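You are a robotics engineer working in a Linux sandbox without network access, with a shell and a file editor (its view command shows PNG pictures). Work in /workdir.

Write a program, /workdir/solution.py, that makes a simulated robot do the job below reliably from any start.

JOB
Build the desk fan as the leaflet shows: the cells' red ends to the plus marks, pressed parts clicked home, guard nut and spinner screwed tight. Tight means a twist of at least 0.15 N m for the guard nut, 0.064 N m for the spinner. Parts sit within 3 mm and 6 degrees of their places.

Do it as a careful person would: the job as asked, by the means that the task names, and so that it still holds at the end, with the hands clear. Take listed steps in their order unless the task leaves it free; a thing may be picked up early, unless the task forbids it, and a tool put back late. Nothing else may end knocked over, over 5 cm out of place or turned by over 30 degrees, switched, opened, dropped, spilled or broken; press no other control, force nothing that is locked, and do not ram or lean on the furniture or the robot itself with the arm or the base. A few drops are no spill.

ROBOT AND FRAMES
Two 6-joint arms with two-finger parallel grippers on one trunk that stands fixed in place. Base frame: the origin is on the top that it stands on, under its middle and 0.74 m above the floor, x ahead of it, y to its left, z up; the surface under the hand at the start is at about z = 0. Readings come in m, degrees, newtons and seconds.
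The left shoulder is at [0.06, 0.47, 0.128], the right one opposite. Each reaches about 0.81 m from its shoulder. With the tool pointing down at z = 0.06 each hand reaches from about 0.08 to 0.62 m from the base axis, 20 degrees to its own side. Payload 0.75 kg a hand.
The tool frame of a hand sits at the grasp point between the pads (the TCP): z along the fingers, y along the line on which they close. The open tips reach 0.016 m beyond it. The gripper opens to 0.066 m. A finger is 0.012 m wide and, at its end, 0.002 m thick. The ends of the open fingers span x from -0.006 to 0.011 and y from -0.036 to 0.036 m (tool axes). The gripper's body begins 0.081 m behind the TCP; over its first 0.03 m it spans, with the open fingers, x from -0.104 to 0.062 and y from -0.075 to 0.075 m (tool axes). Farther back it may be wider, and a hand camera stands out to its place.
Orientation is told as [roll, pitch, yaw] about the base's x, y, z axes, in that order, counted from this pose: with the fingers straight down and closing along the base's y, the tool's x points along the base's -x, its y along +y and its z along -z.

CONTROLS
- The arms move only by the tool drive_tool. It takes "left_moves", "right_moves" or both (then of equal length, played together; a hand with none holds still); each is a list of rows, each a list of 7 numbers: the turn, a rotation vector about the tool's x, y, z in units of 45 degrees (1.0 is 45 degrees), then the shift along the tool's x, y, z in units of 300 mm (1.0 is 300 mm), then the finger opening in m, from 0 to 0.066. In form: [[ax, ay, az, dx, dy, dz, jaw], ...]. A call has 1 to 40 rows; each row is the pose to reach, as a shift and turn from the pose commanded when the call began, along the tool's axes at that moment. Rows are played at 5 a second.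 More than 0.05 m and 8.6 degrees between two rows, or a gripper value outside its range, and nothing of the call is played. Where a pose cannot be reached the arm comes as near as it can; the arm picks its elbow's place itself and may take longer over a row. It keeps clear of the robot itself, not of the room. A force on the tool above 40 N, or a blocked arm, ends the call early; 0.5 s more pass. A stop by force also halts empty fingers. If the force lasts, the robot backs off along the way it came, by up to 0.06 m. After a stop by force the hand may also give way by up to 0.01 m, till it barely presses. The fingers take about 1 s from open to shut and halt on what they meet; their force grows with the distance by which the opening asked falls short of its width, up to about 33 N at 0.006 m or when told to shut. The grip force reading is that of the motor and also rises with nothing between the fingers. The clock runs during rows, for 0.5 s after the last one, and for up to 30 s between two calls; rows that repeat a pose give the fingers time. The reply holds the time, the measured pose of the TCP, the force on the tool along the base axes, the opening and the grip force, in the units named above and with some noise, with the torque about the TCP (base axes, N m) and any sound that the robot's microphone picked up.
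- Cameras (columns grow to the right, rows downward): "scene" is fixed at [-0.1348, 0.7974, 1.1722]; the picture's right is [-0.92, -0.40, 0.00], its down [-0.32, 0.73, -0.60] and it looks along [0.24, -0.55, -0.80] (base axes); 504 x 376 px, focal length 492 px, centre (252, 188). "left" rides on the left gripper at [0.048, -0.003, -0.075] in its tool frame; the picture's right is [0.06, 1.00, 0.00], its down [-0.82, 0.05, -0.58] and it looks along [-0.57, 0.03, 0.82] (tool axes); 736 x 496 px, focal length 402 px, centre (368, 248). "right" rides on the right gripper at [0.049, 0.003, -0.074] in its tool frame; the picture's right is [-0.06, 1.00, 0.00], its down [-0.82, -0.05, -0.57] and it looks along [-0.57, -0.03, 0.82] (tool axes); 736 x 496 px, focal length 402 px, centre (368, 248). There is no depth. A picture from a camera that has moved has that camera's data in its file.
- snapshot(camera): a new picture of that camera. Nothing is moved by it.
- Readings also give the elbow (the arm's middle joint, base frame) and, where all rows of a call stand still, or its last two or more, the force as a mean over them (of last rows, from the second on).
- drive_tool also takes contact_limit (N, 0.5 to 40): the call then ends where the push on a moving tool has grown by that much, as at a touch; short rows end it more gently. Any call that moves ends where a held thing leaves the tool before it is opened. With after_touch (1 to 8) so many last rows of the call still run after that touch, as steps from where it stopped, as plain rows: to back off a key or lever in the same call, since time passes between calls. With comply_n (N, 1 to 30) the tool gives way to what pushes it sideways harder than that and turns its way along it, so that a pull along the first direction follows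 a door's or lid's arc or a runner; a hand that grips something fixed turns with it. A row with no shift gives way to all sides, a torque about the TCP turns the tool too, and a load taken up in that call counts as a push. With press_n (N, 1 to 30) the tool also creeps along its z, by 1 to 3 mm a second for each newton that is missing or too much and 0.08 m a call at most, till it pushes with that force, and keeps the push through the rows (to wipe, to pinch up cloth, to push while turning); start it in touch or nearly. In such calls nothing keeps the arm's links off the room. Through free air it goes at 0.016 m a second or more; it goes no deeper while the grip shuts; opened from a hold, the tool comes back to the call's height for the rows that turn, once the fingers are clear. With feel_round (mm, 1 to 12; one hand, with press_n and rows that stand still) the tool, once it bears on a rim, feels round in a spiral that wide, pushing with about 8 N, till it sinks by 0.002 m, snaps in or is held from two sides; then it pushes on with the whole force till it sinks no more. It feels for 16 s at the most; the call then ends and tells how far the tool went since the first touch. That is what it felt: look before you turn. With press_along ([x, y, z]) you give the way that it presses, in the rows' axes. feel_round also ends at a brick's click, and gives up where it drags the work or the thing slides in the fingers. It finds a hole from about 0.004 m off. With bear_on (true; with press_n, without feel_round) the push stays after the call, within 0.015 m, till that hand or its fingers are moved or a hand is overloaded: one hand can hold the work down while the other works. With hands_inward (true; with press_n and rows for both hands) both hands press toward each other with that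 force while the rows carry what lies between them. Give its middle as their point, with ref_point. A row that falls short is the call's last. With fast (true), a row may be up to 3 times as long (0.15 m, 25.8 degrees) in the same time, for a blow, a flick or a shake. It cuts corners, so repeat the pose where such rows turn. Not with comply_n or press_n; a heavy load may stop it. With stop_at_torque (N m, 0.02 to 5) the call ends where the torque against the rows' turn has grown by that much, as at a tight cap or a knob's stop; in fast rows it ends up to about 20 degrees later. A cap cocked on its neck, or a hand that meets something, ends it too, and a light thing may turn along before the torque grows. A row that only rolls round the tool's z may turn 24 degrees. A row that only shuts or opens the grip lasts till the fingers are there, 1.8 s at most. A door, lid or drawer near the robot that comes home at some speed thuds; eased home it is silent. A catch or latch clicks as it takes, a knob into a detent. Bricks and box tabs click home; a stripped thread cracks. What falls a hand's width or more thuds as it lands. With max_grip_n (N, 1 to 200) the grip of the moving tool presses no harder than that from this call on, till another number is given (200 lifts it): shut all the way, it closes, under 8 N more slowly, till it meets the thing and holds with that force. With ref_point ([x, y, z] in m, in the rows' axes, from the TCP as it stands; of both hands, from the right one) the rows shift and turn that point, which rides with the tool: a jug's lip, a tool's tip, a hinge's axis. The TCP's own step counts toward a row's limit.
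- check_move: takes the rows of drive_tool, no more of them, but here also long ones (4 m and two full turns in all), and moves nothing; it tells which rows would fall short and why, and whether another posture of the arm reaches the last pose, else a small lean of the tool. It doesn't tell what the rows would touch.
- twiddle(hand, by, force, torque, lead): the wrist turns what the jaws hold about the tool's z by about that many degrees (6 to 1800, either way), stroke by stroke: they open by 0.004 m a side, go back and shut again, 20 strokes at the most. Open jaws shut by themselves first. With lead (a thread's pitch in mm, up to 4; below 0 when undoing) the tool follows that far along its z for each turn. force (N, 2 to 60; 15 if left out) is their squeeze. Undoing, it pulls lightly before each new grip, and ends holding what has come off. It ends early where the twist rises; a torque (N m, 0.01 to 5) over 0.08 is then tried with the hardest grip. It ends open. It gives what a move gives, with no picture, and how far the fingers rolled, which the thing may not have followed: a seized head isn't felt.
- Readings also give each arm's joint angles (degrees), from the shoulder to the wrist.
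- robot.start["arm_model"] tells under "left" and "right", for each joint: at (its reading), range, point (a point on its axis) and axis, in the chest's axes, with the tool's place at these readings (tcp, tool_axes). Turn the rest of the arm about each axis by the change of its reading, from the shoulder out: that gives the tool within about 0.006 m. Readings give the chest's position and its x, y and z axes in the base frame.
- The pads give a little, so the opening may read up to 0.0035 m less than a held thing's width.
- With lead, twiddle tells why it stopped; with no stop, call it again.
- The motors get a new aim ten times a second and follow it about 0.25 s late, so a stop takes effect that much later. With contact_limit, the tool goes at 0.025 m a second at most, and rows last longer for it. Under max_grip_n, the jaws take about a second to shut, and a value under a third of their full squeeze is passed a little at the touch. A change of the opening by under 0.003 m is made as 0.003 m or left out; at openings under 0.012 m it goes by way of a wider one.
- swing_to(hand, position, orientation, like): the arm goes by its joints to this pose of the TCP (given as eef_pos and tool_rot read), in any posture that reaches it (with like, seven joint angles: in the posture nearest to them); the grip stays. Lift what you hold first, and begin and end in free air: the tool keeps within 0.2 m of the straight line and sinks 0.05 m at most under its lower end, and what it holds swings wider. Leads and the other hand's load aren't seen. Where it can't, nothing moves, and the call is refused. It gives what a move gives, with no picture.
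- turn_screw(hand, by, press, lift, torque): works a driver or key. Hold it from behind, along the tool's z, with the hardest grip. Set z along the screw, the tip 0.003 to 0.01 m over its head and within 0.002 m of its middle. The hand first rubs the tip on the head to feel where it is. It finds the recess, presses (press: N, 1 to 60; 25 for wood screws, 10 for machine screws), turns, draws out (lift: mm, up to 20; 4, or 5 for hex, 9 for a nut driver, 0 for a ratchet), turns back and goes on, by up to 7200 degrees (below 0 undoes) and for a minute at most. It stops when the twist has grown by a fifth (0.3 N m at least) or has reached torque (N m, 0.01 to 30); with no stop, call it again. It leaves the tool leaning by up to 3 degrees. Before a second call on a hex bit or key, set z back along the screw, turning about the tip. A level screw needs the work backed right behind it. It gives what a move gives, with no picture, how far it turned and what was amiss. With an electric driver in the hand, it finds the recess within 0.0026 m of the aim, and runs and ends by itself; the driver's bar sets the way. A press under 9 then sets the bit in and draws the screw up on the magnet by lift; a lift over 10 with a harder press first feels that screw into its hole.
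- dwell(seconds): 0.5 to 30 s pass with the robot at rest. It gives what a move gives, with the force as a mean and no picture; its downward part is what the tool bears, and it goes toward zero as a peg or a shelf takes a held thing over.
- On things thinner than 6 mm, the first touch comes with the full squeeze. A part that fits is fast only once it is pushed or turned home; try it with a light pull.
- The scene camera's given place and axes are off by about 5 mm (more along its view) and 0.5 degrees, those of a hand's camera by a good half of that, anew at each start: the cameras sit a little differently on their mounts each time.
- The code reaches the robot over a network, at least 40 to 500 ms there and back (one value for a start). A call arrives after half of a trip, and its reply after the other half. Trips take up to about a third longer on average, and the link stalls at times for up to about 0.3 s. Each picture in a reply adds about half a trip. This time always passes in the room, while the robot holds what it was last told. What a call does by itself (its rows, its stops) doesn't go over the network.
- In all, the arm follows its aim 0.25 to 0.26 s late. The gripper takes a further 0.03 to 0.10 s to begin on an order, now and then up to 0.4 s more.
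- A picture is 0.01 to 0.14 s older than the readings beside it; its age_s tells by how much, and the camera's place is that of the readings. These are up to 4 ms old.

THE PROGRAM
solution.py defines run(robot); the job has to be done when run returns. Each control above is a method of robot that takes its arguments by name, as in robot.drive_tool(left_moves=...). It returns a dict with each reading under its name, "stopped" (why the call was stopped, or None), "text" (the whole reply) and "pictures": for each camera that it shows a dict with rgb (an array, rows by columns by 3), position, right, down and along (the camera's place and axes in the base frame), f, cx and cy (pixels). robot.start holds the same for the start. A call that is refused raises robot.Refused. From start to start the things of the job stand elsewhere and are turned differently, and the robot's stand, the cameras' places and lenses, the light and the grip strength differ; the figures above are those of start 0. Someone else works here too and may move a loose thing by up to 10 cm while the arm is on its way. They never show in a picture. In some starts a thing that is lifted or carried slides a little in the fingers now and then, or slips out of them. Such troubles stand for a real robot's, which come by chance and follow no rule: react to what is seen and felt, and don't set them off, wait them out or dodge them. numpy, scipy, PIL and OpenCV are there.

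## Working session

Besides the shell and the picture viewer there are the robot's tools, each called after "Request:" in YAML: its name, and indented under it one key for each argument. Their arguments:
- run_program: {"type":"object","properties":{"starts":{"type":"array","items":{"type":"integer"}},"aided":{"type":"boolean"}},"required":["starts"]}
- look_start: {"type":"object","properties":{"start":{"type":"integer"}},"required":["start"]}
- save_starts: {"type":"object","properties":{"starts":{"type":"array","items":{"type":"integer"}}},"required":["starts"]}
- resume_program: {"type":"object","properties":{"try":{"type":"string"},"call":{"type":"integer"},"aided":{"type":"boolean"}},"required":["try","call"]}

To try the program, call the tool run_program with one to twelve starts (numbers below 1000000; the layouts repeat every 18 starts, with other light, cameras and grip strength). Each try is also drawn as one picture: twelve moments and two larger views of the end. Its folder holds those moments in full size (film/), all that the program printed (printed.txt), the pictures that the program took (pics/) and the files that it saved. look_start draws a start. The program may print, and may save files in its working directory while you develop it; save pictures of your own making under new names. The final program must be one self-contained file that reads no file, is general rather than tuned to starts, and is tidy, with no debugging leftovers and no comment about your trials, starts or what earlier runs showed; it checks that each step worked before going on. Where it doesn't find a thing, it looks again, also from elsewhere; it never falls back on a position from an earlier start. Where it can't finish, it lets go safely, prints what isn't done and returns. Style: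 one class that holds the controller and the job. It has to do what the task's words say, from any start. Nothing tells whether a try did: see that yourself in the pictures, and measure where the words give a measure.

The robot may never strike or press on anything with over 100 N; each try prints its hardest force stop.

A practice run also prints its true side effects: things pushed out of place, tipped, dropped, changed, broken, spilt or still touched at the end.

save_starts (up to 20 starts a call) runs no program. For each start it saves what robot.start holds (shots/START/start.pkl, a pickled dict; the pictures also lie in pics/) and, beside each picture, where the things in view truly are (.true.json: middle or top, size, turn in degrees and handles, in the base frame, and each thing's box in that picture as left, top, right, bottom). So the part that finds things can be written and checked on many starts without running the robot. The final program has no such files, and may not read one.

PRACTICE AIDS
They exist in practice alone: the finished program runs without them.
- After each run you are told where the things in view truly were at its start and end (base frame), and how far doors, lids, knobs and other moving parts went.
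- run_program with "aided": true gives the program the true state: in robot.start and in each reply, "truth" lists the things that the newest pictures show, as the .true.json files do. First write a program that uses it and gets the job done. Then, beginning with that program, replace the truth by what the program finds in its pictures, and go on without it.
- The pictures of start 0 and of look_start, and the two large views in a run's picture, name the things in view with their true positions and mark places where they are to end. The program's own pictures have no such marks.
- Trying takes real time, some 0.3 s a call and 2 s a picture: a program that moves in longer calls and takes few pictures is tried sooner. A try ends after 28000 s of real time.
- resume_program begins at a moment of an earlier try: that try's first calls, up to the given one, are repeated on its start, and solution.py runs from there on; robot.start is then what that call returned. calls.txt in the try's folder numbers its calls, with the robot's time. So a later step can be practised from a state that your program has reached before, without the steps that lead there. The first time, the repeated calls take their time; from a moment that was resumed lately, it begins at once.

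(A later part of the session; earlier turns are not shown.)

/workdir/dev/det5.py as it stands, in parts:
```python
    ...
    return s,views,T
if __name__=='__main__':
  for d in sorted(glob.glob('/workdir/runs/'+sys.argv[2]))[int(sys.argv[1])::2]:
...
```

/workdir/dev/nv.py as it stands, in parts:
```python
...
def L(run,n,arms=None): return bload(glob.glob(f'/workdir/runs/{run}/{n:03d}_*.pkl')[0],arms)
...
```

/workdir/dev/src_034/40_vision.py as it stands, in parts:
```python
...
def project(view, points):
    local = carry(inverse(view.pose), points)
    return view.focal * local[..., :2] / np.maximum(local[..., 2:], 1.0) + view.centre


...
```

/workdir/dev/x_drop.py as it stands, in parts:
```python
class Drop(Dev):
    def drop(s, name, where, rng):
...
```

Request:
run_program:
  starts: [360,361,362,363,364,366]
  aided: true

```text
start 360: the program ran to its end; ended at 582 s after 290 calls; force stops 0; side effects: none; picture: runs/035_start360/film.png
truly, at the start (base frame, m): weighted foot middle [0.365, 0.078, 0.017], turned -88.0 degrees; back guard middle [0.401, 0.257, 0.022], turned -91.0 degrees; three-blade propeller middle [0.319, 0.436, 0.01], turned 154.0 degrees; front guard middle [0.393, -0.105, 0.021], turned -86.0 degrees; long cell middle [0.202, 0.291, 0.009], turned 166.0 degrees; long cell middle [0.135, 0.03, 0.009], turned 43.0 degrees; battery lid middle [0.15, 0.124, 0.009], turned 155.0 degrees; speed knob middle [0.216, 0.339, 0.007], turned 164.0 degrees; yoke middle [0.155, -0.051, 0.029], turned -52.0 degrees; motor pod middle [0.209, -0.362, 0.044], turned 18.0 degrees; guard nut middle [0.131, -0.199, 0.006], turned -144.0 degrees; spinner middle [0.121, -0.275, 0.008], turned 92.0 degrees; rim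 clip middle [0.246, -0.142, 0.007], turned 133.0 degrees; rim clip middle [0.465, 0.015, 0.007], turned 144.0 degrees; centre cap middle [0.42, -0.284, 0.005], turned 126.0 degrees; long cell rest middle [0.275, 0.205, 0.004], turned -90.0 degrees
truly, at the end (base frame, m): weighted foot middle [0.28, 0.041, 0.017], turned -179.0 degrees; back guard middle [0.401, 0.257, 0.022], turned -91.0 degrees; three-blade propeller middle [0.319, 0.436, 0.01], turned 154.0 degrees; front guard middle [0.393, -0.105, 0.021], turned -86.0 degrees; long cell middle [0.202, 0.291, 0.009], turned 166.0 degrees; long cell middle [0.257, 0.025, 0.029], turned -125.0 degrees; battery lid middle [0.15, 0.124, 0.009], turned 155.0 degrees; speed knob middle [0.274, 0.344, 0.007], turned 158.0 degrees; yoke middle [0.155, -0.051, 0.029], turned -52.0 degrees; motor pod middle [0.247, -0.384, 0.026], turned -12.0 degrees; guard nut middle [0.121, -0.2, 0.006], turned -142.0 degrees; spinner middle [0.173, -0.252, 0.011], turned 56.0 degrees; rim clip middle [0.323, -0.17, 0.007], turned 16.0 degrees; rim clip middle [0.398, 0.125, 0.007], turned 140.0 degrees; centre cap middle [0.423, -0.275, 0.005], turned 123.0 degrees; scent pad middle [0.31, 0.58, 0.005], turned -90.0 degrees

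start 361: the program ran to its end; ended at 582 s after 308 calls; force stops 0; side effects: none; picture: runs/035_start361/film.png
truly, at the start (base frame, m): weighted foot middle [0.365, 0.08, 0.017], turned -87.0 degrees; back guard middle [0.415, 0.255, 0.022], turned -90.0 degrees; three-blade propeller middle [0.492, 0.446, 0.01], turned -124.0 degrees; front guard middle [0.415, -0.115, 0.021], turned -90.0 degrees; long cell middle [0.21, -0.132, 0.009], turned 143.0 degrees; long cell middle [0.268, 0.359, 0.009], turned 100.0 degrees; battery lid middle [0.208, 0.068, 0.009], turned -46.0 degrees; speed knob middle [0.172, 0.219, 0.007], turned 117.0 degrees; yoke middle [0.515, -0.281, 0.029], turned 164.0 degrees; motor pod middle [0.294, -0.215, 0.044], turned 99.0 degrees; guard nut middle [0.489, -0.388, 0.006], turned -138.0 degrees; spinner middle [0.393, -0.243, 0.008], turned -105.0 degrees; rim clip middle [0.214, -0.309, 0.007], turned -2.0 degrees; rim clip middle [0.435, -0.264, 0.007], turned -15.0 degrees; centre cap middle [0.158, -0.205, 0.005], turned -63.0 degrees; long cell rest middle [0.275, 0.205, 0.004], turned -90.0 degrees
truly, at the end (base frame, m): weighted foot middle [0.248, 0.037, 0.017], turned -180.0 degrees; back guard middle [0.415, 0.255, 0.022], turned -90.0 degrees; three-blade propeller middle [0.492, 0.446, 0.01], turned -124.0 degrees; front guard middle [0.415, -0.115, 0.021], turned -90.0 degrees; long cell middle [0.211, 0.04, 0.029], turned 180.0 degrees; long cell middle [0.268, 0.359, 0.009], turned 100.0 degrees; battery lid middle [0.127, 0.159, 0.009], turned -46.0 degrees; speed knob middle [0.163, 0.222, 0.007], turned 114.0 degrees; yoke middle [0.472, -0.265, 0.035], turned 163.0 degrees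; motor pod middle [0.222, -0.233, 0.023], turned 99.0 degrees; guard nut middle [0.479, -0.376, 0.006], turned -143.0 degrees; spinner middle [0.383, -0.239, 0.008], turned -94.0 degrees; rim clip middle [0.262, -0.3, 0.007], turned -2.0 degrees; rim clip middle [0.433, -0.264, 0.007], turned -14.0 degrees; centre cap middle [0.142, -0.2, 0.005], turned -68.0 degrees; scent pad middle [0.31, 0.58, 0.005], turned -90.0 degrees

start 362: the program ran to its end; ended at 668 s after 286 calls; force stops 0; side effects: none; picture: runs/035_start362/film.png
truly, at the start (base frame, m): weighted foot middle [0.243, 0.025, 0.017], turned 66.0 degrees; back guard middle [0.415, 0.205, 0.022], turned -90.0 degrees; three-blade propeller middle [0.542, 0.433, 0.01], turned 103.0 degrees; front guard middle [0.398, -0.169, 0.021], turned -87.0 degrees; long cell middle [0.21, 0.385, 0.009], turned 10.0 degrees; long cell middle [0.341, 0.364, 0.009], turned 178.0 degrees; battery lid middle [0.125, 0.17, 0.009], turned 4.0 degrees; speed knob middle [0.445, 0.352, 0.007], turned -139.0 degrees; yoke middle [0.426, 0.071, 0.029], turned 157.0 degrees; motor pod middle [0.338, -0.326, 0.044], turned 0.0 degrees; guard nut middle [0.392, -0.402, 0.006], turned 171.0 degrees; spinner middle [0.529, -0.3, 0.008], turned 127.0 degrees; centre cap middle [0.523, -0.403, 0.005], turned 89.0 degrees; yoke rest middle [0.275, -0.115, 0.006], turned -90.0 degrees; long cell rest middle [0.275, 0.155, 0.004], turned -90.0 degrees; desk fan leaflet middle [0.589, 0.02, 0.133], turned -90.0 degrees
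truly, at the end (base frame, m): weighted foot middle [0.241, 0.039, 0.017], turned -179.0 degrees; back guard middle [0.415, 0.205, 0.022], turned -90.0 degrees; three-blade propeller middle [0.542, 0.433, 0.01], turned 103.0 degrees; front guard middle [0.398, -0.169, 0.021], turned -87.0 degrees; long cell middle [0.21, 0.385, 0.009], turned 10.0 degrees; long cell middle [0.24, 0.099, 0.029], turned -180.0 degrees; battery lid middle [0.125, 0.17, 0.009], turned 4.0 degrees; speed knob middle [0.439, 0.362, 0.007], turned -146.0 degrees; yoke middle [0.242, -0.053, 0.02], turned 180.0 degrees; motor pod middle [0.338, -0.326, 0.044], turned 0.0 degrees; guard nut middle [0.384, -0.4, 0.006], turned 172.0 degrees; spinner middle [0.524, -0.299, 0.008], turned 125.0 degrees; rim clip middle [0.164, -0.202, 0.007], turned -97.0 degrees; centre cap middle [0.523, -0.4, 0.005], turned 88.0 degrees; scent pad middle [0.31, 0.53, 0.005], turned -90.0 degrees; scent cap middle [0.365, 0.565, 0.007], turned -90.0 degrees

start 363: the program ran to its end; ended at 672 s after 326 calls; force stops 0; side effects: none; picture: runs/035_start363/film.png
truly, at the start (base frame, m): weighted foot middle [0.242, 0.069, 0.017], turned 125.0 degrees; back guard middle [0.412, 0.263, 0.022], turned -89.0 degrees; three-blade propeller middle [0.436, 0.449, 0.01], turned 33.0 degrees; front guard middle [0.402, -0.126, 0.021], turned -90.0 degrees; long cell middle [0.065, 0.123, 0.009], turned 89.0 degrees; battery lid middle [0.078, 0.275, 0.009], turned -35.0 degrees; speed knob middle [0.217, 0.358, 0.007], turned -47.0 degrees; yoke middle [0.229, -0.326, 0.029], turned -77.0 degrees; motor pod middle [0.44, 0.107, 0.044], turned -73.0 degrees; guard nut middle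 [0.069, -0.15, 0.006], turned -21.0 degrees; spinner middle [0.169, -0.052, 0.008], turned 101.0 degrees; rim clip middle [0.399, -0.268, 0.007], turned -111.0 degrees; centre cap middle [0.259, -0.171, 0.005], turned 85.0 degrees; yoke rest middle [0.275, -0.065, 0.006], turned -90.0 degrees; long cell rest middle [0.284, 0.211, 0.004], turned -85.0 degrees; desk fan leaflet middle [0.589, 0.07, 0.133], turned -90.0 degrees
truly, at the end (base frame, m): weighted foot middle [0.234, 0.041, 0.017], turned -180.0 degrees; back guard middle [0.412, 0.263, 0.022], turned -89.0 degrees; three-blade propeller middle [0.436, 0.449, 0.01], turned 33.0 degrees; front guard middle [0.402, -0.126, 0.021], turned -90.0 degrees; long cell middle [0.138, 0.209, 0.009], turned -173.0 degrees; long cell middle [0.18, 0.226, 0.009], turned -67.0 degrees; battery lid middle [0.111, 0.167, 0.017], turned -35.0 degrees; speed knob middle [0.217, 0.358, 0.007], turned -47.0 degrees; yoke middle [0.192, -0.015, 0.033], turned -177.0 degrees; motor pod middle [0.373, 0.103, 0.044], turned -73.0 degrees; guard nut middle [0.116, -0.158, 0.006], turned -30.0 degrees; spinner middle [0.133, -0.098, 0.008], turned 95.0 degrees; rim clip middle [0.291, -0.249, 0.007], turned 73.0 degrees; centre cap middle [0.255, -0.178, 0.005], turned 86.0 degrees; scent pad middle [0.31, 0.58, 0.005], turned -90.0 degrees; scent cap middle [0.365, 0.615, 0.007], turned -90.0 degrees

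start 364: the program ran to its end; ended at 601 s after 329 calls; force stops 0; side effects: none; picture: runs/035_start364/film.png
truly, at the start (base frame, m): weighted foot middle [0.329, 0.073, 0.017], turned 83.0 degrees; back guard middle [0.415, 0.255, 0.022], turned -90.0 degrees; three-blade propeller middle [0.315, 0.471, 0.01], turned -84.0 degrees; front guard middle [0.382, -0.102, 0.021], turned -86.0 degrees; long cell middle [0.104, 0.201, 0.009], turned 167.0 degrees; long cell middle [0.2, 0.138, 0.009], turned -23.0 degrees; battery lid middle [0.106, 0.285, 0.009], turned -97.0 degrees; speed knob middle [0.442, 0.139, 0.007], turned 112.0 degrees; yoke middle [0.389, -0.25, 0.029], turned -173.0 degrees; motor pod middle [0.298, -0.269, 0.044], turned -111.0 degrees; guard nut middle [0.216, -0.155, 0.006], turned -6.0 degrees; spinner middle [0.384, -0.319, 0.008], turned -83.0 degrees; rim clip middle [0.331, -0.339, 0.007], turned -152.0 degrees; rim clip middle [0.485, -0.206, 0.007], turned -155.0 degrees; centre cap middle [0.547, -0.205, 0.005], turned -38.0 degrees; long cell rest middle [0.275, 0.205, 0.004], turned -90.0 degrees
truly, at the end (base frame, m): weighted foot middle [0.245, 0.036, 0.017], turned 180.0 degrees; back guard middle [0.415, 0.255, 0.022], turned -90.0 degrees; three-blade propeller middle [0.315, 0.471, 0.01], turned -84.0 degrees; front guard middle [0.382, -0.104, 0.021], turned -87.0 degrees; long cell middle [0.104, 0.201, 0.009], turned 167.0 degrees; long cell middle [0.124, 0.139, 0.009], turned -23.0 degrees; battery lid middle [0.265, 0.321, 0.009], turned -97.0 degrees; speed knob middle [0.403, 0.12, 0.007], turned 114.0 degrees; yoke middle [0.301, -0.007, 0.049], turned 180.0 degrees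; motor pod middle [0.408, 0.016, 0.026], turned 22.0 degrees; guard nut middle [0.221, -0.163, 0.006], turned -11.0 degrees; spinner middle [0.39, -0.303, 0.011], turned 11.0 degrees; rim clip middle [0.32, -0.341, 0.007], turned -154.0 degrees; rim clip middle [0.458, -0.176, 0.007], turned -26.0 degrees; centre cap middle [0.505, -0.242, 0.005], turned -37.0 degrees; scent pad middle [0.31, 0.58, 0.005], turned -90.0 degrees

start 366: the program ran to its end; ended at 641 s after 308 calls; force stops 0; side effects: none; picture: runs/035_start366/film.png
truly, at the start (base frame, m): weighted foot middle [0.307, 0.025, 0.017], turned -97.0 degrees; back guard middle [0.365, 0.205, 0.022], turned -90.0 degrees; three-blade propeller middle [0.369, 0.409, 0.01], turned -82.0 degrees; front guard middle [0.349, -0.196, 0.021], turned -97.0 degrees; long cell middle [0.253, 0.343, 0.009], turned 60.0 degrees; long cell middle [0.102, 0.059, 0.009], turned 114.0 degrees; battery lid middle [0.061, 0.284, 0.009], turned -112.0 degrees; speed knob middle [0.205, 0.223, 0.007], turned 13.0 degrees; yoke middle [0.153, -0.032, 0.029], turned -178.0 degrees; motor pod middle [0.071, -0.271, 0.044], turned -42.0 degrees; guard nut middle [0.242, -0.398, 0.006], turned 134.0 degrees; spinner middle [0.441, -0.429, 0.008], turned 143.0 degrees; centre cap middle [0.138, -0.119, 0.005], turned 57.0 degrees; long cell rest middle [0.225, 0.155, 0.004], turned -90.0 degrees; yoke rest middle [0.225, -0.115, 0.006], turned -90.0 degrees; desk fan leaflet middle [0.539, 0.02, 0.133], turned -90.0 degrees
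truly, at the end (base frame, m): weighted foot middle [0.271, 0.037, 0.017], turned 179.0 degrees; back guard middle [0.365, 0.205, 0.022], turned -90.0 degrees; front guard middle [0.35, -0.197, 0.021], turned -97.0 degrees; long cell middle [0.253, 0.343, 0.009], turned 60.0 degrees; long cell middle [0.102, 0.059, 0.009], turned 114.0 degrees; battery lid middle [0.126, 0.222, 0.009], turned -113.0 degrees; speed knob middle [0.163, 0.002, 0.007], turned -2.0 degrees; yoke middle [0.161, -0.182, 0.029], turned -178.0 degrees; motor pod middle [0.289, -0.109, 0.026], turned -180.0 degrees; guard nut middle [0.3, -0.408, 0.006], turned 132.0 degrees; spinner middle [0.439, -0.429, 0.008], turned 143.0 degrees; rim clip middle [0.123, -0.063, 0.007], turned -121.0 degrees; rim clip middle [0.28, -0.324, 0.007], turned -64.0 degrees; centre cap middle [0.198, -0.265, 0.005], turned 62.0 degrees; scent pad middle [0.26, 0.53, 0.005], turned -90.0 degrees; scent cap middle [0.315, 0.565, 0.007], turned -90.0 degrees
```

```bash
cd /workdir; grep -H "DROPPED\|skip" runs/035_*/dev.txt | sed 's/runs.035_start//; s/.dev.txt:\[[0-9]* t[0-9]* r[0-9]* / /' | sort -k4,4 | cut -c1-130
```

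```text
360 p73] DROPPED cap mat [ 421. -281.  121.] ([0.423, -0.275, 0.005], 0, [0.0, 0.01])
361 p80] DROPPED cap mat [ 139. -201.   83.] ([0.142, -0.2, 0.005], 0, [0.0, 0.01])
362 p75] DROPPED cap mat [ 520. -401.  125.] ([0.523, -0.4, 0.005], 0, [0.0, 0.01])
363 p80] DROPPED cap mat [ 259. -181.   64.] ([0.255, -0.178, 0.005], 0, [0.0, 0.01])
364 p86] DROPPED cap mat [ 502. -240.  111.] ([0.505, -0.242, 0.005], 0, [0.0, 0.01])
366 p81] DROPPED cap mat [ 199. -262.  105.] ([0.198, -0.265, 0.005], 0, [0.0, 0.01])
360 p32] DROPPED cell fan [250.  73.  54.] ([0.257, 0.025, 0.029], 158, [0.017, 0.041])
361 p37] DROPPED cell fan [204.  39.  60.] ([0.211, 0.04, 0.029], 0, [0.02, 0.038])
362 p39] DROPPED cell fan [239. 100.  60.] ([0.24, 0.099, 0.029], 0, [0.02, 0.038])
363 p38] skip cell Setback('the cell is not where it was')
360 p59] DROPPED clip mat [401. 121.  74.] ([0.398, 0.125, 0.007], 0, [0.0, 0.014])
360 p80] DROPPED clip mat [ 239. -142.   99.] ([0.323, -0.17, 0.007], 180, [0.0, 0.014])
361 p66] skip clip Setback('the clip is not where it was')
361 p87] DROPPED clip mat [ 260. -301.   80.] ([0.262, -0.3, 0.007], 0, [0.0, 0.014])
362 p61] DROPPED clip mat [ 259. -202.  138.] ([0.2, -0.215, 0.007], 0, [0.0, 0.014])
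362 p82] DROPPED clip mat [ 159. -201.  145.] ([0.164, -0.202, 0.007], 0, [0.0, 0.014])
363 p66] DROPPED clip mat [ 399. -279.   98.] ([0.393, -0.275, 0.007], 0, [0.0, 0.014])
363 p87] DROPPED clip mat [ 260. -241.  104.] ([0.291, -0.249, 0.007], 88, [-0.003, 0.017])
364 p72] DROPPED clip mat [ 479. -199.  145.] ([0.458, -0.176, 0.007], 87, [-0.003, 0.018])
364 p93] DROPPED clip mat [ 319. -340.  101.] ([0.32, -0.341, 0.007], 0, [0.0, 0.014])
366 p67] DROPPED clip mat [121. -62.  90.] ([0.123, -0.063, 0.007], 0, [0.0, 0.014])
366 p88] DROPPED clip mat [ 280. -319.  122.] ([0.28, -0.324, 0.007], 0, [0.0, 0.014])
360 p38] DROPPED knob mat [279. 340. 104.] ([0.274, 0.344, 0.007], 0, [0.0, 0.014])
361 p44] DROPPED knob mat [160. 222. 104.] ([0.163, 0.222, 0.007], 0, [0.0, 0.014])
362 p46] DROPPED knob mat [440. 361. 137.] ([0.439, 0.362, 0.007], 0, [0.0, 0.014])
364 p58] DROPPED knob mat [399. 121.  98.] ([0.403, 0.12, 0.007], 0, [0.0, 0.014])
366 p39] DROPPED knob fan [162.   2.  59.] ([0.163, 0.002, 0.007], 0, [0.0, 0.014])
363 p45] DROPPED lid mat [122. 163.  62.] ([0.111, 0.167, 0.017], 19, [-0.001, 0.035])
364 p51] DROPPED lid mat [259. 321. 122.] ([0.265, 0.321, 0.009], 0, [0.0, 0.019])
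366 p46] DROPPED lid mat [120. 222. 104.] ([0.126, 0.222, 0.009], 0, [0.0, 0.019])
360 p66] DROPPED nut mat [ 119. -201.  137.] ([0.121, -0.2, 0.006], 0, [0.0, 0.011])
361 p73] DROPPED nut mat [ 478. -378.   94.] ([0.479, -0.376, 0.006], 0, [0.0, 0.011])
362 p68] DROPPED nut mat [ 381. -400.   87.] ([0.384, -0.4, 0.006], 0, [0.0, 0.011])
363 p73] DROPPED nut mat [ 121. -161.  140.] ([0.116, -0.158, 0.006], 0, [0.0, 0.011])
364 p79] DROPPED nut mat [ 218. -163.  135.] ([0.221, -0.163, 0.006], 0, [0.0, 0.011])
366 p74] DROPPED nut mat [ 300. -402.   71.] ([0.3, -0.408, 0.006], 0, [0.0, 0.011])
360 p45] DROPPED pod mat [ 260. -321.  138.] ([0.247, -0.384, 0.026], 90, [-0.017, 0.069])
361 p51] DROPPED pod mat [ 299. -221.   87.] ([0.222, -0.233, 0.023], 118, [-0.021, 0.066])
362 p47] skip pod Setback('the pod is not where it was')
363 p52] DROPPED pod mat [379. 100.  78.] ([0.373, 0.103, 0.044], 0, [0.0, 0.088])
364 p37] DROPPED pod fan [266.  18. 101.] ([0.408, 0.016, 0.026], 90, [-0.008, 0.06])
366 p32] DROPPED pod fan [284.  -7.  94.] ([0.289, -0.109, 0.026], 90, [0.0, 0.052])
360 p52] DROPPED spinner mat [ 181. -261.  118.] ([0.173, -0.252, 0.011], 90, [-0.004, 0.026])
361 p65] DROPPED spinner mat [ 380. -240.   77.] ([0.383, -0.239, 0.008], 0, [0.0, 0.016])
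362 p54] DROPPED spinner mat [ 521. -299.   64.] ([0.524, -0.299, 0.008], 0, [0.0, 0.016])
363 p59] DROPPED spinner mat [ 139. -100.   88.] ([0.133, -0.098, 0.008], 0, [0.0, 0.016])
364 p65] DROPPED spinner mat [ 380. -320.  101.] ([0.39, -0.303, 0.011], 90, [-0.003, 0.025])
366 p60] DROPPED spinner mat [ 440. -420.  128.] ([0.439, -0.429, 0.008], 0, [0.0, 0.016])
361 p58] DROPPED yoke mat [ 519. -280.  127.] ([0.472, -0.265, 0.035], 90, [0.0, 0.07])
362 p32] DROPPED yoke fan [240. -14.  67.] ([0.242, -0.053, 0.02], 108, [0.0, 0.039])
363 p37] DROPPED yoke fan [209.  29.  71.] ([0.192, -0.015, 0.033], 116, [0.0, 0.066])
364 p44] DROPPED yoke fan [297.  -7.  82.] ([0.301, -0.007, 0.049], 0, [0.02, 0.079])
366 p53] DROPPED yoke mat [ 160. -180.  123.] ([0.161, -0.182, 0.029], 0, [0.0, 0.059])
```

```bash
cd /workdir/dev; cat > t88.py <<'EOF'
from nv import *
import re
def drops():
    out=[]
    for f in sorted(glob.glob('/workdir/runs/%s*/dev.txt'%(os.environ.get('RUN','035')))):
        run=f.split('/')[3]; txt=open(f).read()
        for m in re.finditer(r'===== (drop(\w+)_(\d+))\n(?:.*\n)*?\[\d+ t\d+ r\d+ p(\d+)\] DROPPED (.*?) (fan|mat) \[.*?\] (.*)',txt):
            if m.group(7)!='None':
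                c,tilt,_=eval(m.group(7)); out.append(SimpleNamespace(run=run,cp=m.group(1),name=m.group(5),shots=range(int(m.group(3))+1,int(m.group(4))+1),centre=1000*np.array(c),tilt=tilt,where=m.group(6)))
    return out
if __name__=='__main__':
    rows=[]
    for d in drops():
        if d.tilt>10 and d.name in sys.argv[1].split(','):
            tiles=[]
            for n in d.shots:
                v=L(d.run,n); p=project(v,d.centre); r=int(sys.argv[2]); im=cv2.getRectSubPix(v.raw,(2*r,2*r),tuple(map(float,p))); im=cv2.resize(im,(200,200),interpolation=cv2.INTER_CUBIC)
                cv2.putText(im,'%s %s %d'%(d.run[-3:],d.name,d.tilt),(2,12),0,0.4,(255,255,0)); tiles.append(im)
            tiles+=[np.zeros((200,200,3),np.uint8)]*(4-len(tiles)); rows.append(np.hstack(tiles))
    if len(rows)%2: rows.append(0*rows[0])
    cv2.imwrite('m1.png',np.hstack([np.vstack(rows[::2]),np.vstack(rows[1::2])])[...,::-1])
EOF
OMP_NUM_THREADS=1 python t88.py clip,spinner 24; cp m1.png m2.png;  OMP_NUM_THREADS=1 python t88.py pod,yoke,lid,cell 85
```

```text
(no output)
```

View /workdir/dev/m2.png

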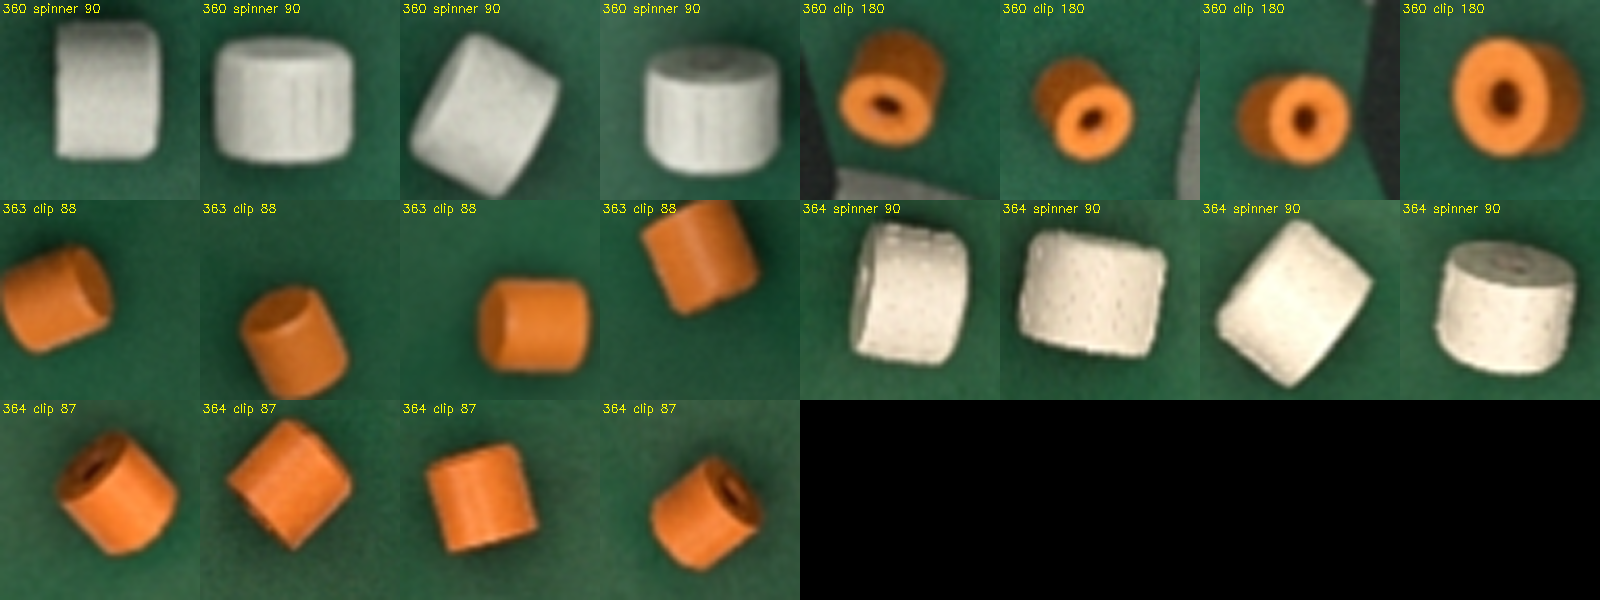

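View /workdir/dev/m1.png

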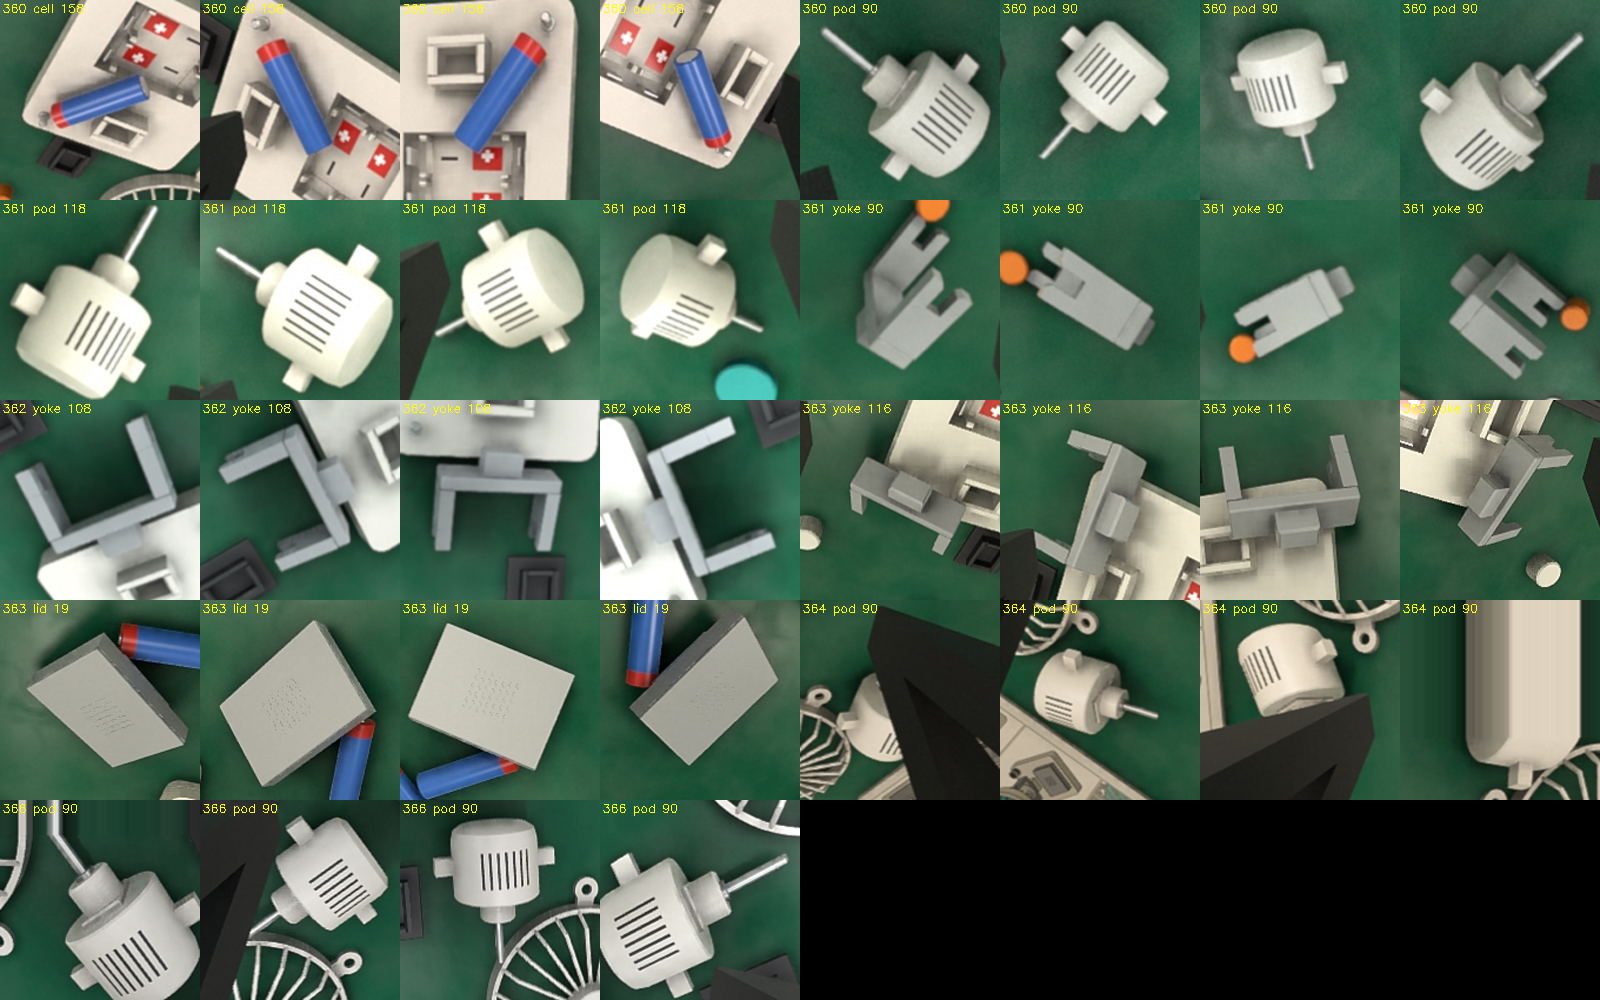

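```bash
cd /workdir; sed -n 1,20p src/10_geometry.py; sed -n 1,20p src/20_solids.py; sed -n 78,144p src/20_solids.py; cat dev/vis.py | head -40
```

```text
"""Builds the desk fan with two arms, guided by the hand cameras.

Lengths are in mm and angles in degrees, unless a name says otherwise. A pose is a 4 x 4 matrix.
"""
from contextlib import suppress
from itertools import chain, product
from types import SimpleNamespace

import cv2
import numpy as np
from scipy.spatial import ConvexHull
from scipy.spatial.transform import Rotation

# ---------------------------------------------------------------- poses

UP = np.array([0.0, 0.0, 1.0])


def pose(rot=None, at=(0, 0, 0)):
    out = np.eye(4)
# ---------------------------------------------------------------- solids
# A shape holds what a camera can see of a thing (edge samples, limbs of round faces) and what
# hides other things (convex hulls, tubes). An edge sample is a row of: point, tangent, the normals
# of the two faces that meet there, 1 if it shows as a crease, and the colour.

ANY, PALE, DARK, BLUE, RED, TEAL, ORANGE, MAT = range(8)
SAMPLE_STEP = 1.0


def shape(*pieces, edges=(), limbs=(), hulls=(), tubes=()):
    def stack(own, name, width):
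        return np.vstack([np.reshape(own, (-1, width))] + [getattr(p, name) for p in pieces])
    edges = stack(edges, "edges", 14)
    middle = (edges[:, :3].min(0) + edges[:, :3].max(0)) / 2 if len(edges) else np.zeros(3)
    return SimpleNamespace(edges=edges, limbs=stack(limbs, "limbs", 7), tubes=stack(tubes, "tubes", 6),
                           hulls=list(hulls) + [h for p in pieces for h in p.hulls], middle=middle,
                           size=np.linalg.norm(edges[:, :3] - middle, axis=1).max(initial=0))


def placed(piece, t):


def lathe(profile, colour=PALE, hides=True):
    """A body of revolution about z. The (radius, z) profile runs up its outside."""
    profile = np.array(profile, float)
    steps = unit(np.diff(profile, axis=0))
    normals = np.c_[steps[:, 1], -steps[:, 0]]
    rings, limbs, tubes = [], [], []
    for (radius, z), a, b in zip(profile[1:-1], normals[:-1], normals[1:]):
        angle = np.linspace(0, 2 * np.pi, max(8, int(2 * np.pi * radius / SAMPLE_STEP)), endpoint=False)
        c, s, one = np.cos(angle), np.sin(angle), np.ones_like(angle)
        rings.append(np.c_[radius * c, radius * s, z * one, -s, c, 0 * one, a[0] * c, a[0] * s, a[1] * one,
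                           b[0] * c, b[0] * s, b[1] * one, (a @ b < 0.88) * one, colour * one])
    bore = profile[:, 0].min()
    for low, high, normal in zip(profile[:-1], profile[1:], normals):
        if normal[0] > 0.3:
            limbs.append([0, 0, *low, *high, colour])
            if hides:
                tubes.append([0, 0, bore, min(low[0], high[0]), low[1], high[1]])
    return shape(edges=np.vstack(rings), limbs=limbs, tubes=tubes)


def limb_samples(limbs, eye):
    """Edge samples along the lines where the round faces turn away from the eye."""
    rows = [np.zeros((0, 14))]
    for x, y, r0, z0, r1, z1, colour in limbs:
        length = np.hypot(r1 - r0, z1 - z0)
        outward, upward = (z1 - z0) / length, (r0 - r1) / length
        cosine = (r0 - upward * (eye[2] - z0) / outward) / max(np.hypot(eye[0] - x, eye[1] - y), 1e-6)
        if abs(cosine) >= 1 or length < SAMPLE_STEP:
            continue
        along = ((np.arange(int(length / SAMPLE_STEP)) + 0.5) / int(length / SAMPLE_STEP))[:, None]
        for sign in (-1, 1):
            angle = np.arctan2(eye[1] - y, eye[0] - x) + sign * np.arccos(cosine)
            radial = np.array([np.cos(angle), np.sin(angle), 0])
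            low, high = (x, y, z0) + r0 * radial, (x, y, z1) + r1 * radial
            normal, toward = outward * radial + upward * UP, 0.01 * unit(eye - low)
            rest = np.r_[unit(high - low), normal + toward, normal - toward, 0, colour]
            rows.append(np.c_[low + along * (high - low), np.tile(rest, (len(along), 1))])
    return np.vstack(rows)


def hidden(piece, points, eye, grow=-0.15):
    """Which of the points the piece, grown by a margin, hides from the eye."""
    rays = eye - points
    covered = np.zeros(len(points), bool)
    toward = eye - piece.middle
    if not len(points) or toward @ toward - (unit(rays) @ toward).max() ** 2 > (piece.size + 5) ** 2:
        return covered
    for planes in piece.hulls:
        start = planes[:, :3] @ points.T + planes[:, 3:] - grow
        rate = planes[:, :3] @ rays.T
        cross = -start / np.where(np.abs(rate) < 1e-9, 1e-9, rate)
        enter = np.where(rate <= -1e-9, cross, 0).max(0)
        leave = np.where(rate > -1e-9, cross, 1).min(0)
        covered |= np.maximum(enter, 0) < np.minimum(leave, 1)
    rise = np.where(np.abs(rays[:, 2]) < 1e-9, 1e-9, rays[:, 2])
    flat = np.maximum((rays[:, :2] ** 2).sum(1), 1e-9)
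    for x, y, inner, outer, z0, z1 in piece.tubes:
        ends = np.clip(np.sort([(z0 - grow - points[:, 2]) / rise, (z1 + grow - points[:, 2]) / rise], 0), 0, 1)
        start = points[:, :2] - (x, y)
        nearest = np.clip(-(start * rays[:, :2]).sum(1) / flat, *ends)
        first, last, least = (np.hypot(*(start + t[:, None] * rays[:, :2]).T) for t in (*ends, nearest))
        covered |= (ends[0] < ends[1]) & (least < outer + grow) & (np.maximum(first, last) > inner - grow)
    return covered


import sys,pickle,glob,os,time
sys.path.insert(0,'/workdir/dev')
from mont import mont
for _f in sorted(glob.glob('/workdir/src/[1-5]*.py')): exec(compile(open(_f).read(),_f,'exec'))
np.set_printoptions(suppress=True,linewidth=200,precision=2)
TD=np.diag([-1.,1,-1,1])
def toolpose(r,h): return pose(Rotation.from_euler('xyz',r[h+'_tool_rot'],degrees=True).as_matrix(),1000*np.array(r[h+'_eef_pos']))@TD
def load(f):
    d=pickle.load(open(f,'rb')); v=make_view(d['pic']); v.d=d; v.raw=d['pic']['rgb']; v.hand=d['cam']; v.name=os.path.basename(f)[:-4]
    if v.hand!='scene': v.tool=toolpose(d['last'],v.hand); v.gap=d['last'][v.hand+'_grip_width']*1000
    return v
def tpose(t,z=0): return shift(t['centre'][0]*1000,t['centre'][1]*1000,z)@rot_z(t['yaw'])
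def draw(v,bodies,others=(),scale=2,crop=None,gamma=0.8,most=1500,img=None):
    im=(255*((v.raw if img is None else img)[...,::-1]/255.)**gamma).astype(np.uint8)
    S=[measure(v,b,list(bodies)+list(others),3,most) for b in bodies]
    S=[s for s in S if s is not None]
    if crop=='auto' and S:
        P=np.vstack([s.pixels for s in S]); lo=np.maximum(P.min(0)-12,0).astype(int); hi=(P.max(0)+12).astype(int); crop=(lo[0],lo[1],hi[0],hi[1])
    if crop is None or crop=='auto': crop=(0,0,im.shape[1],im.shape[0])
    im=im[crop[1]:crop[3],crop[0]:crop[2]]
    if scale>20: scale=scale/max(im.shape[:2])
    im=cv2.resize(im,None,fx=scale,fy=scale,interpolation=cv2.INTER_CUBIC)
    for s in S:
        g,w=misfit(s,1.0)
        for p,ww in zip(s.pixels,w):
            q=((p-crop[:2]+0.5)*scale-0.5)*16
            cv2.circle(im,(int(q[0]),int(q[1])),14,(255,0,255) if ww>0.3 else (0,220,255),-1,cv2.LINE_AA,4)
    return im
def aim(v,point,px):
    """turn the camera about the wrist-ish centre so that point shifts by px"""
    a=unit(carry(inverse(v.pose),point)); b=unit(np.r_[(project(v,point)+px-v.centre)/v.focal,1])
    v.pose=v.pose@spin(np.degrees(np.cross(b,a)))
def ortho(v,T,z,x0,x1,y0,y1,res=8):
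    X,Y=np.meshgrid(np.arange(x0,x1,1/res),np.arange(y1,y0,-1/res))
    px=project(v,carry(T,np.dstack([X,Y,0*X+z]))).astype(np.float32)
    im=cv2.remap(np.ascontiguousarray(v.raw[...,::-1]),px,None,cv2.INTER_CUBIC)
    return grid(im,x0,x1,y0,y1,res)
def grid(im,x0,x1,y0,y1,res):
    im=(255*(im/255.)**0.85).astype(np.uint8); o=im.copy()
    for x in range(int(np.ceil(x0/10))*10,int(x1)+1,10):
```

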